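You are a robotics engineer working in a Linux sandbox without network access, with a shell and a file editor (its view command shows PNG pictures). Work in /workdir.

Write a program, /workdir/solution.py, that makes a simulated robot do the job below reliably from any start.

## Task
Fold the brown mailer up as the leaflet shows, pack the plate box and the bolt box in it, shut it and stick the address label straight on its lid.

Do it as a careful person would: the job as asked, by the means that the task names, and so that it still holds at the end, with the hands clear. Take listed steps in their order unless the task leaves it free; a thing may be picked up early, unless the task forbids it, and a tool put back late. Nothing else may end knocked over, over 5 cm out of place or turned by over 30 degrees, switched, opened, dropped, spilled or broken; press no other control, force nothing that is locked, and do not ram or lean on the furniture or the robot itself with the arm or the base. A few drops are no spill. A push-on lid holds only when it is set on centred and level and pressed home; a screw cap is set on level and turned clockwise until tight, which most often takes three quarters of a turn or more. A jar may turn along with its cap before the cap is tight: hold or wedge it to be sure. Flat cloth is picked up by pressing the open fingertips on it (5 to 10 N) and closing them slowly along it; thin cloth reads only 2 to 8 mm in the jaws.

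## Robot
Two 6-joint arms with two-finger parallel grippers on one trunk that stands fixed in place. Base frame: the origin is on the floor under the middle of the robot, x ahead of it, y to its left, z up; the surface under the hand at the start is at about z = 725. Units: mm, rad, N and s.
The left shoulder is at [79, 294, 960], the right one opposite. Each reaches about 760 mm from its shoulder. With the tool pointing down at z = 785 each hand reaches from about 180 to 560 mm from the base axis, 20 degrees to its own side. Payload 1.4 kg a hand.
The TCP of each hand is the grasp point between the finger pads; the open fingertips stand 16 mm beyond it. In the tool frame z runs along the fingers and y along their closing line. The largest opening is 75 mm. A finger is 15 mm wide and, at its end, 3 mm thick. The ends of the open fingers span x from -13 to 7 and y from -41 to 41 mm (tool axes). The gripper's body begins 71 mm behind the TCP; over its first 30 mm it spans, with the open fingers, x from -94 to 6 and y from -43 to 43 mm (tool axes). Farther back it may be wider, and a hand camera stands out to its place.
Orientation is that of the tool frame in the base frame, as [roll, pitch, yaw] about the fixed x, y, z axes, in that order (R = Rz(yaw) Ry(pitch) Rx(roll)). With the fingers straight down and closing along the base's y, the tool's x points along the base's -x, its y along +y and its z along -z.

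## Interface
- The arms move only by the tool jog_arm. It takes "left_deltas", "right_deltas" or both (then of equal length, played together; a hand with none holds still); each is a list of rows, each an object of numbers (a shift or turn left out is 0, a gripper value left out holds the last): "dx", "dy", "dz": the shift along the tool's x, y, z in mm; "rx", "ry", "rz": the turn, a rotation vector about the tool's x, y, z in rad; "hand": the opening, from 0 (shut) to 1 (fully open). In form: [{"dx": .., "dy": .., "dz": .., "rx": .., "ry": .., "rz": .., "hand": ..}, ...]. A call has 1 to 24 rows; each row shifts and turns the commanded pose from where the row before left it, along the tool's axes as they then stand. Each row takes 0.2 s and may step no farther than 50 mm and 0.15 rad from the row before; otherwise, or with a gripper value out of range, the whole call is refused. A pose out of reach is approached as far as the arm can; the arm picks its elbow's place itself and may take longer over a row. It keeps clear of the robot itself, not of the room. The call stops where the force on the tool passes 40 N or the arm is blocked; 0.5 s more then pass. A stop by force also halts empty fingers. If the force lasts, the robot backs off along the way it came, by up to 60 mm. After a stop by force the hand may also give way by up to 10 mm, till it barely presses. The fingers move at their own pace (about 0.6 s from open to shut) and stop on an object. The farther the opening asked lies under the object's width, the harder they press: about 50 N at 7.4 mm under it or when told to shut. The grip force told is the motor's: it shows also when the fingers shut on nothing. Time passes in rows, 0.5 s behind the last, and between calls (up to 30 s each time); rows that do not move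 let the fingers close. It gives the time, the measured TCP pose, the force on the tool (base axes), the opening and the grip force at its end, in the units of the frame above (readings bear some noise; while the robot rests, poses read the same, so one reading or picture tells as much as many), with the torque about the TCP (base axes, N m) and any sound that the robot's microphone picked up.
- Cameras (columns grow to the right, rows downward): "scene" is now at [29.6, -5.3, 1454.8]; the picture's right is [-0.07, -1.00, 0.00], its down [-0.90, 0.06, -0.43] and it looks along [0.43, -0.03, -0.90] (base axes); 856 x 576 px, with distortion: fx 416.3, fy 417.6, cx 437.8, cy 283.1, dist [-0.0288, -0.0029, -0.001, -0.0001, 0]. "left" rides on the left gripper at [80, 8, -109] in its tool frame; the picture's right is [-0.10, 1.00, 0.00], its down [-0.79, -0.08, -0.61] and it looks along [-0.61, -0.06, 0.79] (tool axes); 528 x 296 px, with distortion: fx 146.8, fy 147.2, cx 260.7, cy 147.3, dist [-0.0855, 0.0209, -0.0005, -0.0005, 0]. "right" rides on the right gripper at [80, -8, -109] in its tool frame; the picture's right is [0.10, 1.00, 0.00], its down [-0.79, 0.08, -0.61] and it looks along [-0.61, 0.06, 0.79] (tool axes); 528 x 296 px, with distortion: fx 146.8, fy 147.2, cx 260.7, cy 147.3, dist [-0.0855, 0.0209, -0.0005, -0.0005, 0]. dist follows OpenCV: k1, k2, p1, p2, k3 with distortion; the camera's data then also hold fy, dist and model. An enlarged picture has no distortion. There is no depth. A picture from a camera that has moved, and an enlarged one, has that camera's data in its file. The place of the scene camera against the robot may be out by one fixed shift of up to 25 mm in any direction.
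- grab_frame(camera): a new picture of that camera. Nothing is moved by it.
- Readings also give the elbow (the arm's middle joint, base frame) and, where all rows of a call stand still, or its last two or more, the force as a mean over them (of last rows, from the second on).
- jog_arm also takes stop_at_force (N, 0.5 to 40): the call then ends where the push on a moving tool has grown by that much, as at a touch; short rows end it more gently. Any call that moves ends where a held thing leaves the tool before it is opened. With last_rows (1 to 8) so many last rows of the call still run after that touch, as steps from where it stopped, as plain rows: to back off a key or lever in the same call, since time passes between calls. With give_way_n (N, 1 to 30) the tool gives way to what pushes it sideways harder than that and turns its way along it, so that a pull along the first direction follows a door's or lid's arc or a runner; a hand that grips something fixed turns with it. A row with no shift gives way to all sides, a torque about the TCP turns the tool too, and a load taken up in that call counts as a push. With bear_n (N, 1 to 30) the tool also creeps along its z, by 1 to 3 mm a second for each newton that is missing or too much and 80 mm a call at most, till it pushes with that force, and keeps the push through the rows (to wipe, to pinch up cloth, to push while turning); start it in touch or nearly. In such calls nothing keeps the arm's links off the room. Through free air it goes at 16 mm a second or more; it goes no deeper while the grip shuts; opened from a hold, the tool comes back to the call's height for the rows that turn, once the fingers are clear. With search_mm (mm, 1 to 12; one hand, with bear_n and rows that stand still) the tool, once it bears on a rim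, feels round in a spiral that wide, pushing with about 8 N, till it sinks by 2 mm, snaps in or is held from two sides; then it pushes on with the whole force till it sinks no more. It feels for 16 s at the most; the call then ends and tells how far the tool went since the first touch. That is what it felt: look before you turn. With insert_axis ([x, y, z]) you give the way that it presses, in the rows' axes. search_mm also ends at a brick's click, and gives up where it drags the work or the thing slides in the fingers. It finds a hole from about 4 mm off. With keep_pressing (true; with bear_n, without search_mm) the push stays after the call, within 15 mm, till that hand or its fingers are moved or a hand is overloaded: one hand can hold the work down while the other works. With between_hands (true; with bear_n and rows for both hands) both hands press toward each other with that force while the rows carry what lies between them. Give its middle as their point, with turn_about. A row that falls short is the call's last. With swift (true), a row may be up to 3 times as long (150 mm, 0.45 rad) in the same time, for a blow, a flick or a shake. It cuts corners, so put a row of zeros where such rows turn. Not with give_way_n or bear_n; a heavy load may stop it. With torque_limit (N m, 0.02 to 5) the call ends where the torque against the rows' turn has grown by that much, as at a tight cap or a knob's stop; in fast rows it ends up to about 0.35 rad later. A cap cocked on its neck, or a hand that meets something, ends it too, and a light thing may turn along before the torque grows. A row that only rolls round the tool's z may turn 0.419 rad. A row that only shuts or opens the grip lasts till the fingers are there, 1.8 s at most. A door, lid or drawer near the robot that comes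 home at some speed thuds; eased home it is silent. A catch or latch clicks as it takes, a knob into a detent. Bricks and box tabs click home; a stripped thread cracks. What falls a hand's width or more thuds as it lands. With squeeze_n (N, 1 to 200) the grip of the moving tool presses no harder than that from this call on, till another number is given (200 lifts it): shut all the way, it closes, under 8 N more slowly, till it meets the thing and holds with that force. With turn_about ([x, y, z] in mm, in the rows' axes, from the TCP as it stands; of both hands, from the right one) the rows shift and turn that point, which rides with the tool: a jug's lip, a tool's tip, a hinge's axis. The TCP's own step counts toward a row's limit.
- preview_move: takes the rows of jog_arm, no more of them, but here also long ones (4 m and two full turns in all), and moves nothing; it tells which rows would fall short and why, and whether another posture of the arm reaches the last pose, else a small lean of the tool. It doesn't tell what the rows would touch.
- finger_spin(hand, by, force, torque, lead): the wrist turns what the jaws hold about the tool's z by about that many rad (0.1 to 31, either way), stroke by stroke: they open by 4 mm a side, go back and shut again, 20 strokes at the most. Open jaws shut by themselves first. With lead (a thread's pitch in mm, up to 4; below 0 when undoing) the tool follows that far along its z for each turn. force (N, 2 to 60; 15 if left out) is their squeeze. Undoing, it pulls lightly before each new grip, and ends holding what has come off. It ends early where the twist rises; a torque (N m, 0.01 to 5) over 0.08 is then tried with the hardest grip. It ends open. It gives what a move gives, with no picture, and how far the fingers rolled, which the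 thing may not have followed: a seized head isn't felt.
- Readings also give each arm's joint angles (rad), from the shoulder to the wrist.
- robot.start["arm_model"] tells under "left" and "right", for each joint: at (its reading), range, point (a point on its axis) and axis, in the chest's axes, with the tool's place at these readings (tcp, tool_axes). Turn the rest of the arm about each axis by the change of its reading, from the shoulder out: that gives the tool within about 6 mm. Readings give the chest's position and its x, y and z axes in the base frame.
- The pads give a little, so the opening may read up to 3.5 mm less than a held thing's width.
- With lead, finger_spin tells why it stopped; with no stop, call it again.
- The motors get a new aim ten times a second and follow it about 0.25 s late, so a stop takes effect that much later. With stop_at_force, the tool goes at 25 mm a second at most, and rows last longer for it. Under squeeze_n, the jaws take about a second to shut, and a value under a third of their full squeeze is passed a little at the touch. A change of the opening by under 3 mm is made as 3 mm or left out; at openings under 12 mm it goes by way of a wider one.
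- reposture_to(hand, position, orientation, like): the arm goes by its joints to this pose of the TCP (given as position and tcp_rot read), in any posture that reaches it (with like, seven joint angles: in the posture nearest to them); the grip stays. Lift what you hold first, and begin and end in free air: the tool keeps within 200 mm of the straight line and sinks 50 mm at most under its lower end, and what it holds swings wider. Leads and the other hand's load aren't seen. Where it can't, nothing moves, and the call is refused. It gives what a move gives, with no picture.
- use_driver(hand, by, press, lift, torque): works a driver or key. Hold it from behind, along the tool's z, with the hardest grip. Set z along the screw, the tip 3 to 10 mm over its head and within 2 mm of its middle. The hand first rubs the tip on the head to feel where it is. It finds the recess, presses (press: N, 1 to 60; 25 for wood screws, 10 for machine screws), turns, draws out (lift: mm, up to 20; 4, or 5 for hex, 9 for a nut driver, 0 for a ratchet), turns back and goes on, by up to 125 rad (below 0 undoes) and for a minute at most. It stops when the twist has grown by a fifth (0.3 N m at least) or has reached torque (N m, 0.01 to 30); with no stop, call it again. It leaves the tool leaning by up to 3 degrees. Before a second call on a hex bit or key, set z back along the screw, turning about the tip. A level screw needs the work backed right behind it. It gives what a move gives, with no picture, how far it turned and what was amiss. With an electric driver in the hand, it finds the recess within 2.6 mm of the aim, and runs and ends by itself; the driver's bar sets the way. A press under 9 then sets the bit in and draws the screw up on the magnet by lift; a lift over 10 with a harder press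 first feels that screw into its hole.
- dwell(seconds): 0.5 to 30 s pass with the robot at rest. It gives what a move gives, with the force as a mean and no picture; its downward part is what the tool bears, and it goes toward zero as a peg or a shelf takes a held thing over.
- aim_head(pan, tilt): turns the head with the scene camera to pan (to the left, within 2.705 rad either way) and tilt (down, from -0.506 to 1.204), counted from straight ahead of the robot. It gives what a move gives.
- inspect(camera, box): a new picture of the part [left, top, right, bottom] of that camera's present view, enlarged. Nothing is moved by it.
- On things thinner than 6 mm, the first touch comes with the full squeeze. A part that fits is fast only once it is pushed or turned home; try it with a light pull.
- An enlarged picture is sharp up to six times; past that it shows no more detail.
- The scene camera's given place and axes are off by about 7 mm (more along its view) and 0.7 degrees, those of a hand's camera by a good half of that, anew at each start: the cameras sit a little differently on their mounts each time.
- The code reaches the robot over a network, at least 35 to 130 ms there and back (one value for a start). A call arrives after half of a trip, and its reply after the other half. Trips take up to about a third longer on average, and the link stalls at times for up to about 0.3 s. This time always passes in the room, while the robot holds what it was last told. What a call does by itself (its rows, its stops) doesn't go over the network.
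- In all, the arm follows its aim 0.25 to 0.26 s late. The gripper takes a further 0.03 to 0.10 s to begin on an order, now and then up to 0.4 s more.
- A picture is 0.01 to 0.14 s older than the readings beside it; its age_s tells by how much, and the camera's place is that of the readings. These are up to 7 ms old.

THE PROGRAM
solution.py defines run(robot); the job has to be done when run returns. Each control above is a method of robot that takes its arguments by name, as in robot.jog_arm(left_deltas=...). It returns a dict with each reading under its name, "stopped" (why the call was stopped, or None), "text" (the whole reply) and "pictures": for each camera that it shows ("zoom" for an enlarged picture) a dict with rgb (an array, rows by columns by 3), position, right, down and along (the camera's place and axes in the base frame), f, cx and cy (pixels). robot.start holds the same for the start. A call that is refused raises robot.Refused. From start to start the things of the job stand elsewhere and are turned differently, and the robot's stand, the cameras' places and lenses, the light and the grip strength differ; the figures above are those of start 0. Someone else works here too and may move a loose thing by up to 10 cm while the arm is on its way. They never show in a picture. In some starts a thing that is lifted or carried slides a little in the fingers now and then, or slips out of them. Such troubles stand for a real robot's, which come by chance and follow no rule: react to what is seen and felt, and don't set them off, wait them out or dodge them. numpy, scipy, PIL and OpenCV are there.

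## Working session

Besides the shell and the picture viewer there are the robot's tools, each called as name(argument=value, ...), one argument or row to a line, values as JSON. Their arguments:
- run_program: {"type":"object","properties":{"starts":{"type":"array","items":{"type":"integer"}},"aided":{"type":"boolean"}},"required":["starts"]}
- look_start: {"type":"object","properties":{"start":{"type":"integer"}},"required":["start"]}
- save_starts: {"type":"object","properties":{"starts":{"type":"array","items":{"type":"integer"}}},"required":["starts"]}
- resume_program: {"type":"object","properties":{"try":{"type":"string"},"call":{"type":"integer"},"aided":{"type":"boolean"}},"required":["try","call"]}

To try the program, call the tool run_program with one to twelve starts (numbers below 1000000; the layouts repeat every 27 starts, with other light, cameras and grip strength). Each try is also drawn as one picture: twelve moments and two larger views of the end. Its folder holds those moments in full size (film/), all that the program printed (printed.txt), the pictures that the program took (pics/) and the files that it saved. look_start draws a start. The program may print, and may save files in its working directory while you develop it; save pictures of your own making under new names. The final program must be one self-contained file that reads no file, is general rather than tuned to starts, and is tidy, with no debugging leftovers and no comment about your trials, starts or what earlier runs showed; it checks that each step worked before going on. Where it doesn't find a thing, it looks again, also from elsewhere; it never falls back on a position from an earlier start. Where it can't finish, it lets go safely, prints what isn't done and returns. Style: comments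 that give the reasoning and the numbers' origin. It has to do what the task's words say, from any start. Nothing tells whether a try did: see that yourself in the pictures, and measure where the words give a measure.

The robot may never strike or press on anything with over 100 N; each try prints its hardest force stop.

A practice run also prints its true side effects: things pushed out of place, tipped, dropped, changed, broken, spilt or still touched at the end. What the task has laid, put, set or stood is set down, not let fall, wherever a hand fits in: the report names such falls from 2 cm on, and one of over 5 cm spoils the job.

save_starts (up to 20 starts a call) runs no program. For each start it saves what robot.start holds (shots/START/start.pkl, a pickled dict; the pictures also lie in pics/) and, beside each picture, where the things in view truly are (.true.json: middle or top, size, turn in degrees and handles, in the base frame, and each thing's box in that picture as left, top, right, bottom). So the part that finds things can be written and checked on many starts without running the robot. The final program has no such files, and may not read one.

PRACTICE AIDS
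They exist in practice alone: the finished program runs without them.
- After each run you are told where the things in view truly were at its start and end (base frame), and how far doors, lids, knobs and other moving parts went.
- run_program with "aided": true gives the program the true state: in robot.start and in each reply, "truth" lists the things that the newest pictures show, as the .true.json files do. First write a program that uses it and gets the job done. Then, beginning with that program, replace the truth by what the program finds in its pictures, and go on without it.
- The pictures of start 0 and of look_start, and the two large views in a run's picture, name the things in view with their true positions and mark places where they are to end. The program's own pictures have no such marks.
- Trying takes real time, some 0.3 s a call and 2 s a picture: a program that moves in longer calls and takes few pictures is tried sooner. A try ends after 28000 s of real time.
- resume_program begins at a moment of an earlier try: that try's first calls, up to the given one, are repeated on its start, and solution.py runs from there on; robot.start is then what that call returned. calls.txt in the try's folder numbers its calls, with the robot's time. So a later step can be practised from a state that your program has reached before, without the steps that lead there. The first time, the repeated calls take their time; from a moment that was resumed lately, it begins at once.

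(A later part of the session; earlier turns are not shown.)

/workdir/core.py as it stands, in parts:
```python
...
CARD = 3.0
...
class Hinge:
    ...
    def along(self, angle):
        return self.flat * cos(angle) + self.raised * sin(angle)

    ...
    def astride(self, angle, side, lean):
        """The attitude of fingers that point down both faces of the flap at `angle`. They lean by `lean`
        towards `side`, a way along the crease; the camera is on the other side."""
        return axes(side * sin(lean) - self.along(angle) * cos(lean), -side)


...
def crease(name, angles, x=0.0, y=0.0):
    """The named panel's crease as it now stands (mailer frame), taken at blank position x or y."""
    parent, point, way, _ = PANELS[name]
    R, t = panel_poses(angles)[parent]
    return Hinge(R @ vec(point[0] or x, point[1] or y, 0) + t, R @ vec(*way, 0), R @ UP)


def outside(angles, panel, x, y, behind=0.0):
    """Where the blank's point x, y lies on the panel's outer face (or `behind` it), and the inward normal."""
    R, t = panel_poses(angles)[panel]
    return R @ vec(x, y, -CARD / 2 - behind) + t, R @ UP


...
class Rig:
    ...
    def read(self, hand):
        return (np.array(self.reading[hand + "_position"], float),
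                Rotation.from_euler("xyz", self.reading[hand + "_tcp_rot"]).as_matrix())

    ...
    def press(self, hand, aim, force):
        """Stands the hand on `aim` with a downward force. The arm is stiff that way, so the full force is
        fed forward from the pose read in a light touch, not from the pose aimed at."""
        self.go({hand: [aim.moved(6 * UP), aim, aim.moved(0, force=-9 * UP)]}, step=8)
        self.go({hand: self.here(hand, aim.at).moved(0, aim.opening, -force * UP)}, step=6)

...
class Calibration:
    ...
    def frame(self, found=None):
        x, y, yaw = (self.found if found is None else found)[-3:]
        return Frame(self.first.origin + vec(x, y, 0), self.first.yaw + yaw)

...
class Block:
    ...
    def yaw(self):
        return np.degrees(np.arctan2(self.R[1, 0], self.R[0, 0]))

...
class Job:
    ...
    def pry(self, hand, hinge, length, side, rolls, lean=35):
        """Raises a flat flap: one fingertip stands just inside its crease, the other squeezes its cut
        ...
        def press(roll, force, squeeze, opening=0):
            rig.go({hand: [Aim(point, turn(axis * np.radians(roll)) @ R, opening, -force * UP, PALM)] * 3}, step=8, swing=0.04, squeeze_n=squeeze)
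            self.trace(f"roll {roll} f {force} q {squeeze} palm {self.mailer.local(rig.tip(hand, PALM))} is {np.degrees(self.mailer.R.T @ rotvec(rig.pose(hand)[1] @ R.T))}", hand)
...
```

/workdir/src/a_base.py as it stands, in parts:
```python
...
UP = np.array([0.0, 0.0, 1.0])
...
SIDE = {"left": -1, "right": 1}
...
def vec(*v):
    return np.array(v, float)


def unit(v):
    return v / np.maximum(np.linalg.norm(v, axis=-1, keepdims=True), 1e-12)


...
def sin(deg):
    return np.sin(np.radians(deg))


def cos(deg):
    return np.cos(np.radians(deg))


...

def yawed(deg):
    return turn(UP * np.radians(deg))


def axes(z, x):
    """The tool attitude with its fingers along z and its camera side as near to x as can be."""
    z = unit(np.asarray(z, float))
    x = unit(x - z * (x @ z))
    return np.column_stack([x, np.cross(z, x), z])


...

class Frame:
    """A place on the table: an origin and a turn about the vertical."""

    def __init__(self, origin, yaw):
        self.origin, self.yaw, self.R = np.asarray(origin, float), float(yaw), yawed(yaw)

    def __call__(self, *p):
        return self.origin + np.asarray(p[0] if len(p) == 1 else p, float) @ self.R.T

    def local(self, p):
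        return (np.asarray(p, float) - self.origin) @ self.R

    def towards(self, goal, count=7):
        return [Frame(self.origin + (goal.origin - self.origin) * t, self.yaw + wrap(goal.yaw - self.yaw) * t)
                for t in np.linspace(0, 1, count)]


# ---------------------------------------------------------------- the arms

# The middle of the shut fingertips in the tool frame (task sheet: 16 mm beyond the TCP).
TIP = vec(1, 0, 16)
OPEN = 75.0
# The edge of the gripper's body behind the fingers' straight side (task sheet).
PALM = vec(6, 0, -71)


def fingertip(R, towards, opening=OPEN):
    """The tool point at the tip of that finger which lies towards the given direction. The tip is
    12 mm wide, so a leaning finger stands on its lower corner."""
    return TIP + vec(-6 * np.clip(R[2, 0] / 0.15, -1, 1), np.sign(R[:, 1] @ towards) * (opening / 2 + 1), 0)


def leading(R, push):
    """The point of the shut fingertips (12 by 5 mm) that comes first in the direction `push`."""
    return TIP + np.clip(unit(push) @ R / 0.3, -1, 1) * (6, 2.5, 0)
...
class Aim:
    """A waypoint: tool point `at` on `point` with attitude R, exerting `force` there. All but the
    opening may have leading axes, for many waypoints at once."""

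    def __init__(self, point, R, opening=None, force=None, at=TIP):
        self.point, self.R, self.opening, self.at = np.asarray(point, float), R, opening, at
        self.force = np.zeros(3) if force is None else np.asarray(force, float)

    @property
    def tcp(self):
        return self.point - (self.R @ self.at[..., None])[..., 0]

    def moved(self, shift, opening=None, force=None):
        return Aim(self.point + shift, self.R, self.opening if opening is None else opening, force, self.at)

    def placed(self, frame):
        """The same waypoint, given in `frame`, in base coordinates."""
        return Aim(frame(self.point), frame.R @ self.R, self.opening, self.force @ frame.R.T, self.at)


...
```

```bash
cd /workdir && rm -rf old/src2 && cp -r src old/src2 && python3 - <<'EOF'
s=open('src/a_base.py').read()
old=s[s.index("def yawed(deg):"):s.index("def axes(z, x):")]
s=s.replace(old,'''def yawed(deg):
    return Rotation.from_rotvec(np.radians(deg)[..., None] * UP).as_matrix()


''')
old=s[s.index("class Frame:"):s.index("# ---------------------------------------------------------------- the arms")]
s=s.replace(old,'''class Frame:
    """A place on the table, or an array of them: an origin and a turn about the vertical."""

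    def __init__(self, origin, yaw):
        self.origin, self.yaw = np.asarray(origin, float), np.asarray(yaw, float)
        self.R = yawed(self.yaw)

    def __call__(self, *p):
        return self.origin + (self.R @ np.asarray(p[0] if len(p) == 1 else p, float)[..., None])[..., 0]

    def __getitem__(self, index):
        return Frame(self.origin[index], self.yaw[index])

    def local(self, p):
        return ((np.asarray(p, float) - self.origin)[..., None, :] @ self.R)[..., 0, :]

    def inverse(self):
        return Frame(self.local(np.zeros(3)), -self.yaw)


def cheapest_chain(costs, links):
    """One option for each station, such that their costs and those of the links between them sum to least."""
    total, choices = costs[0], []
    for cost in costs[1:]:
        ways = total + links
        choices.append(ways.argmin(1))
        total = cost + ways.min(1)
    chain = [total.argmin()]
    for choice in choices[::-1]:
        chain.insert(0, choice[chain[0]])
    return chain, total.min()


''')
s=s.replace("self.opening, self.force @ frame.R.T, self.at)","self.opening, frame.R @ self.force, self.at)")
s=s.replace('''    """A waypoint: tool point `at` on `point` with attitude R, exerting `force` there. All but the
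    opening may have leading axes, for many waypoints at once."""''','''    """A waypoint, or an array of them: tool point `at` on `point` with attitude R, exerting `force` there."""''')
s=s.replace("self.point - (self.R @ self.at[..., None])[..., 0]","self.point - self.R @ self.at")
s=s.replace('"""The same waypoint, given in `frame`, in base coordinates."""','"""The same waypoint, given in `frame` (or in each of many), in base coordinates."""')
open('src/a_base.py','w').write(s)
EOF
cat > src/g_moves.py <<'EOF'


# ---------------------------------------------------------------- the folds, as aims in the mailer's frame
#
# A crease keeps about 0.58 of the angle that it is held at for some seconds, so all flaps are overfolded.
# The long creases yield at about 0.33 N m, the wings' at 0.15 and the ears' at 0.05; the forces follow
# from that. Each class has `work`, the aims by hand that decide where the mailer may lie for it.

AWAY = vec(0, 1, 0)


class Pry:
    """Raises a flat flap: one fingertip stands just inside its crease, the other squeezes its cut edge, and
    the hand rolls about the first. The slight roll at the start sets the outer fingertip on the table."""

    def __init__(self, hand, hinge, length, side, lean):
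        self.hand, self.hinge, self.length, self.wide = hand, hinge, length, min(length + 14, OPEN)
        self.R = hinge.astride(90 - 2.3, side, lean)
        self.stand = Aim(hinge.at(0, -9, -CARD / 2), self.R, self.wide, at=self.inner(self.wide))
        self.work = {hand: [Aim(self.stand.point, hinge.astride(88 + roll, side, lean), self.wide, -23 * UP, self.stand.at)
                            for roll in (0, 15, 30, 44)]}

    def inner(self, opening):
        return fingertip(self.R, -self.hinge.flat, opening)


class FrontFold:
    """One finger goes under the pried front wall and pushes it over; the other stays ahead of the wall."""

    def __init__(self, hand, over=166):
        self.hand, side, hinge = hand, vec(-SIDE[hand], 0, 0), crease("front", {}, x=SIDE[hand] * 70)

        def finger(point, attack, force=None):
            R = hinge.astride(attack, side, 38)
            return Aim(point, R, 40, force, fingertip(R, hinge.flat, 40))
        self.pry = Pry(hand, crease("front", {}, x=SIDE[hand] * 45), 62, side, 35)
        self.entry = [finger(hinge.at(0, r, -z), 60) for r, z in ((76, 50), (76, 36), (72, 8), (52, 8))]
        # Past 137 degrees the ears meet the side flaps and have to bend back, which takes more force.
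        self.arc = [finger(hinge.at(a, np.interp(a, (20, 60), (52, 45)), np.interp(a, (20, 60), (12, 2.5))), np.interp(a, (50, 130), (60, 90)),
                           np.interp(a, (25, 50, 135, 160), (2, 6, 6, 18)) * hinge.normal(a)) for a in np.linspace(32, over, 18)]
        self.work = {hand: self.pry.work[hand] + self.entry + self.arc[1::2]}
        self.shapes = [{"front": a} for a in (90, 120, over)]


class BackFold:
    """A pried wing, lightly pinched, is the handle by which lid and back wall are swung over."""

    def __init__(self, hand, over=142):
        self.hand, self.over = hand, over
        self.pry = Pry(hand, crease(f"{hand} wing", {}, y=196), 54.5, AWAY, 42)
        self.entry = [self.grip(0, 0, 50, 76, 30), self.grip(0, 0, 50, 68, 4), self.grip(0, 0, 50, 24, 4)]
        self.first, self.second = self.arc(3, 20, 84), self.arc(46, 84, over)
        self.work = {hand: self.entry + self.first[::3] + self.second[::-3]}

    def grip(self, angle, force=0.0, opening=0, radius=22, under=None):
        # The wing bends and turns in the pinch on the way, which keeps the wrist within its range.
        lean, bend = np.interp(angle, (0, 20, 85, 125), (26, 20, -25, -42)), np.interp(angle, (0, 70, 142), (27, 24, -12))
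        wall, wing = crease("back", {}), crease(f"{self.hand} wing", {"back": angle}, y=192)
        R = wing.astride(bend, wall.along(angle), lean)
        point = wing.at(bend, radius, 2) if under is None else wing.at(0, radius, -under)
        return Aim(point, R, opening, force * wall.normal(angle), fingertip(R, -wing.normal(bend), opening))

    def arc(self, start, loaded, end):
        return [self.grip(a, np.interp(a, (start, loaded), (0.3, 2.6))) for a in np.linspace(start, end, int((end - start) / 8) + 1)]


class SideRoll:
    """One finger lifts the pried side and bends its inner wall over; then the other finger backs the outer
    wall, and the hand shuts on both. Last, the palm presses the tabs into their slots."""

    def __init__(self, hand):
        self.hand, self.root = hand, crease(f"{hand} outer", {}, y=29)
        self.entry = [self.finger(self.root.at(0, r, -z), 48, 0) for r, z in ((150, 40), (141, 6), (120, 6))]
        self.lift = [self.pushing(up, np.interp(up, (0, 25), (24, 40)), 50, 1.8, np.interp(up, (35, 75), (0, OPEN)), 51, np.interp(up, (0, 35), (12, 1)))
                     for up in np.linspace(4, 84, 12)]
        self.bend = [self.pushing(87, over, attack, 3, OPEN, lean=lean) for over, attack, lean in ((46, 52, 33), (58, 57, 38), (70, 62, 43), (82, 66, 48))]
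        self.close = [self.closing(over) for over in (88, 100, 110, 120, 130, 142, 155, 168)]
        self.shut = Aim(self.root.at(90, 17, -3.2), self.close[-1].R, 0, at=self.close[-1].at * (1, 0, 1))
        rolled = [Aim(self.shut.tcp + self.shut.R @ PALM, self.attitude(roll), 20, -24 * UP, PALM) for roll in (0, 22)]
        self.work = {hand: self.entry + (self.lift + self.bend + self.close)[::2] + rolled}

    def attitude(self, roll):
        return self.root.astride(90 + roll, AWAY, 48)

    def shape(self, up, over):
        """The side's creases with its outer wall at `up` and its inner wall bent by `over` against that."""
        top = np.interp(over, (0, 40, 125, 180), (0, 10, 10, 60))
        return {f"{self.hand} outer": up, f"{self.hand} top": top, f"{self.hand} inner": over - top}

    def finger(self, point, attack, opening, force=None, lean=30):
        R = self.root.astride(attack, AWAY, lean)
        return Aim(point, R, opening, force, fingertip(R, self.root.normal(attack), opening))

    def on_wall(self, up, over, radius, behind=1.0):
        return outside(self.shape(up, over), f"{self.hand} inner", SIDE[self.hand] * (177.4 + radius), 29, behind)

    def pushing(self, up, over, attack, force, opening, radius=50, behind=1.0, lean=30):
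        point, normal = self.on_wall(up, over, radius, behind)
        return self.finger(point, attack, opening, force * normal, lean)

    def closing(self, over):
        """The outer fingertip on the outer wall, with the inner one where it bends the inner wall to `over`."""
        attack, point = np.interp(over, (90, 135, 160), (66, 84, 90)), self.on_wall(88, over, np.interp(over, (85, 140), (51, 43)))[0]
        opening = ((self.root.at(88, 42, CARD / 2) - point) @ self.root.flat) / sin(attack) - 1
        inner = self.finger(point, attack, opening, lean=48)
        at = fingertip(inner.R, self.root.flat, opening)
        return Aim(inner.tcp + inner.R @ at, inner.R, opening, np.interp(over, (110, 170), (-4, 0)) * UP, at)


def front_grip():
    """The right hand's pinch on the front wall. It leans far outwards, clear of lid and wings."""
    hinge = crease("front", {}, x=45)
    return Aim(hinge.at(90, 36), hinge.astride(90, vec(-1, 0, 0), 42), 24)


class WingFold:
    """The wing is pinched and turned about its crease; a push would fold the lid as well."""

    def __init__(self, hand, angles, over=146):
        self.hand, self.over, self.first = hand, over, angles[f"{hand} wing"]
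        self.hinge = crease(f"{hand} wing", angles, y=205)
        self.work = {hand: [self.grip(self.first, 40, 55), self.grip(88, 36, 55)] + [self.grip(a) for a in np.linspace(self.first, over, 6)]}

    def grip(self, angle, opening=0, back=0):
        R = self.hinge.astride(angle, -UP, 45) @ yawed(180)
        return Aim(self.hinge.at(angle, 35) - back * R[:, 2], R, opening)


class TuckFold:
    """The tuck's crease is as stiff as the lid's, so a push would fold the lid instead. The left hand
    pinches the tuck and turns it, while it leans on the lid the other way; then it sets the lid upright."""

    def __init__(self, angles, over=122, back=-45):
        self.angles, lid, first = angles, angles["lid"], angles["tuck"]
        self.entry = [self.grip(lid, first, 0, 50, 78), self.grip(lid, first, 0, 50)]
        self.arc = [self.grip(np.interp(a, (first, over), (lid, back)), a, np.interp(a, (first, first + 40), (0, 5))) for a in np.linspace(first, over, 14)]
        self.forward = [self.grip(a, over + back - a, force) for a, force in zip(np.linspace(back, 6, 6), (4, 2, 0, -1, -2, -2))]
        self.out = [self.grip(-2, 70)] + [self.grip(-2, 70, 0, 50)] * 3 + [self.grip(-2, 70, 0, 50, 78)]
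        self.work = {"left": self.entry + self.arc[1::3] + self.forward[1::2] + self.out[-1:]}

    def grip(self, lid, tuck, force=0.0, opening=0, radius=24):
        hinge = crease("tuck", {**self.angles, "lid": lid}, x=-10)
        aim = Aim(hinge.at(tuck, radius), hinge.astride(tuck, vec(1, 0, 0), 40), opening)
        # Equal and opposite moments at both creases are one force through the lid's middle.
        middle = hinge.at(0, -59)
        return Aim(middle, aim.R, opening, -force * hinge.raised, (middle - aim.tcp) @ aim.R)


class LidFold:
    """One fingertip of the left hand bends the tuck under, the other comes behind the lid, and the palm bears
    on the fold. So held, the lid is carried down till the tuck is behind the front wall. Then the hand rolls
    onto the finger on the lid, which lets the tuck out, and presses."""

    BENT, ROLL, SIDEWAYS = 135, 25, vec(1, 0, 0)

    def __init__(self, angles):
        self.angles, lid, first = angles, angles["lid"], angles["tuck"]
        self.entry = self.bending(lid, first, 20, 0, 30)
        self.bend = [self.bending(np.interp(a, (first, self.BENT), (lid, 8)), a, np.interp(a, (105, self.BENT), (20, 0)), np.interp(a, (first, first + 25), (1, 5)))
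                     for a in np.linspace(first, self.BENT, 9)] + [self.carrying(8).moved(0)]
        self.carry = [self.carrying(a) for a in np.linspace(10, 72, 15)]
        self.roll = [self.pressing(72, aslant, opening) for aslant, opening in ((34, 41), (47, 52), (60, 64), (72, 74))]
        self.press = [self.pressing(a, a, 74) for a in (76, 81, 86, 90)]
        self.work = {"left": [self.entry] + self.bend[::3] + self.carry[::4] + self.roll[1::2] + self.press[-1:]}

    def fold(self, lid, x):
        return crease("tuck", {**self.angles, "lid": lid}, x=x)

    def bending(self, lid, tuck, gap, force, behind=CARD / 2):
        hinge, aslant = self.fold(lid, 15), np.interp(tuck, (self.angles["tuck"], self.BENT - 15), (5, self.ROLL))
        point, R = hinge.at(tuck, 36, behind), hinge.astride(-aslant, self.SIDEWAYS, 45)
        opening = ((point - hinge.point) @ hinge.raised + CARD / 2 + gap) / cos(aslant) - 2
        return Aim(point, R, min(opening, OPEN), force * unit(hinge.at(0, -118) - point), fingertip(R, hinge.raised, min(opening, OPEN)))

    def carrying(self, lid):
        # Bearing down on the fold shuts the lid and keeps the box from sliding.
        hinge = self.fold(lid, -50)
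        R, down = hinge.astride(-self.ROLL, self.SIDEWAYS, 45), np.interp(lid, (20, 60), (8, 3.5))
        force = -down * UP - max(2.8 - down * sin(lid), 0) / cos(lid) * AWAY
        return Aim(hinge.at(0, 2), R, 32, force, PALM + 10 * np.sign(R[:, 1] @ hinge.raised) * vec(0, 1, 0))

    def pressing(self, lid, aslant, opening, force=5.5):
        hinge = self.fold(lid, 15)
        R = hinge.astride(-aslant, self.SIDEWAYS, 45)
        return Aim(hinge.at(0, -58, CARD / 2), R, opening, -force * UP, fingertip(R, -hinge.normal(-aslant), opening))
EOF
```

```text
(no output)
```

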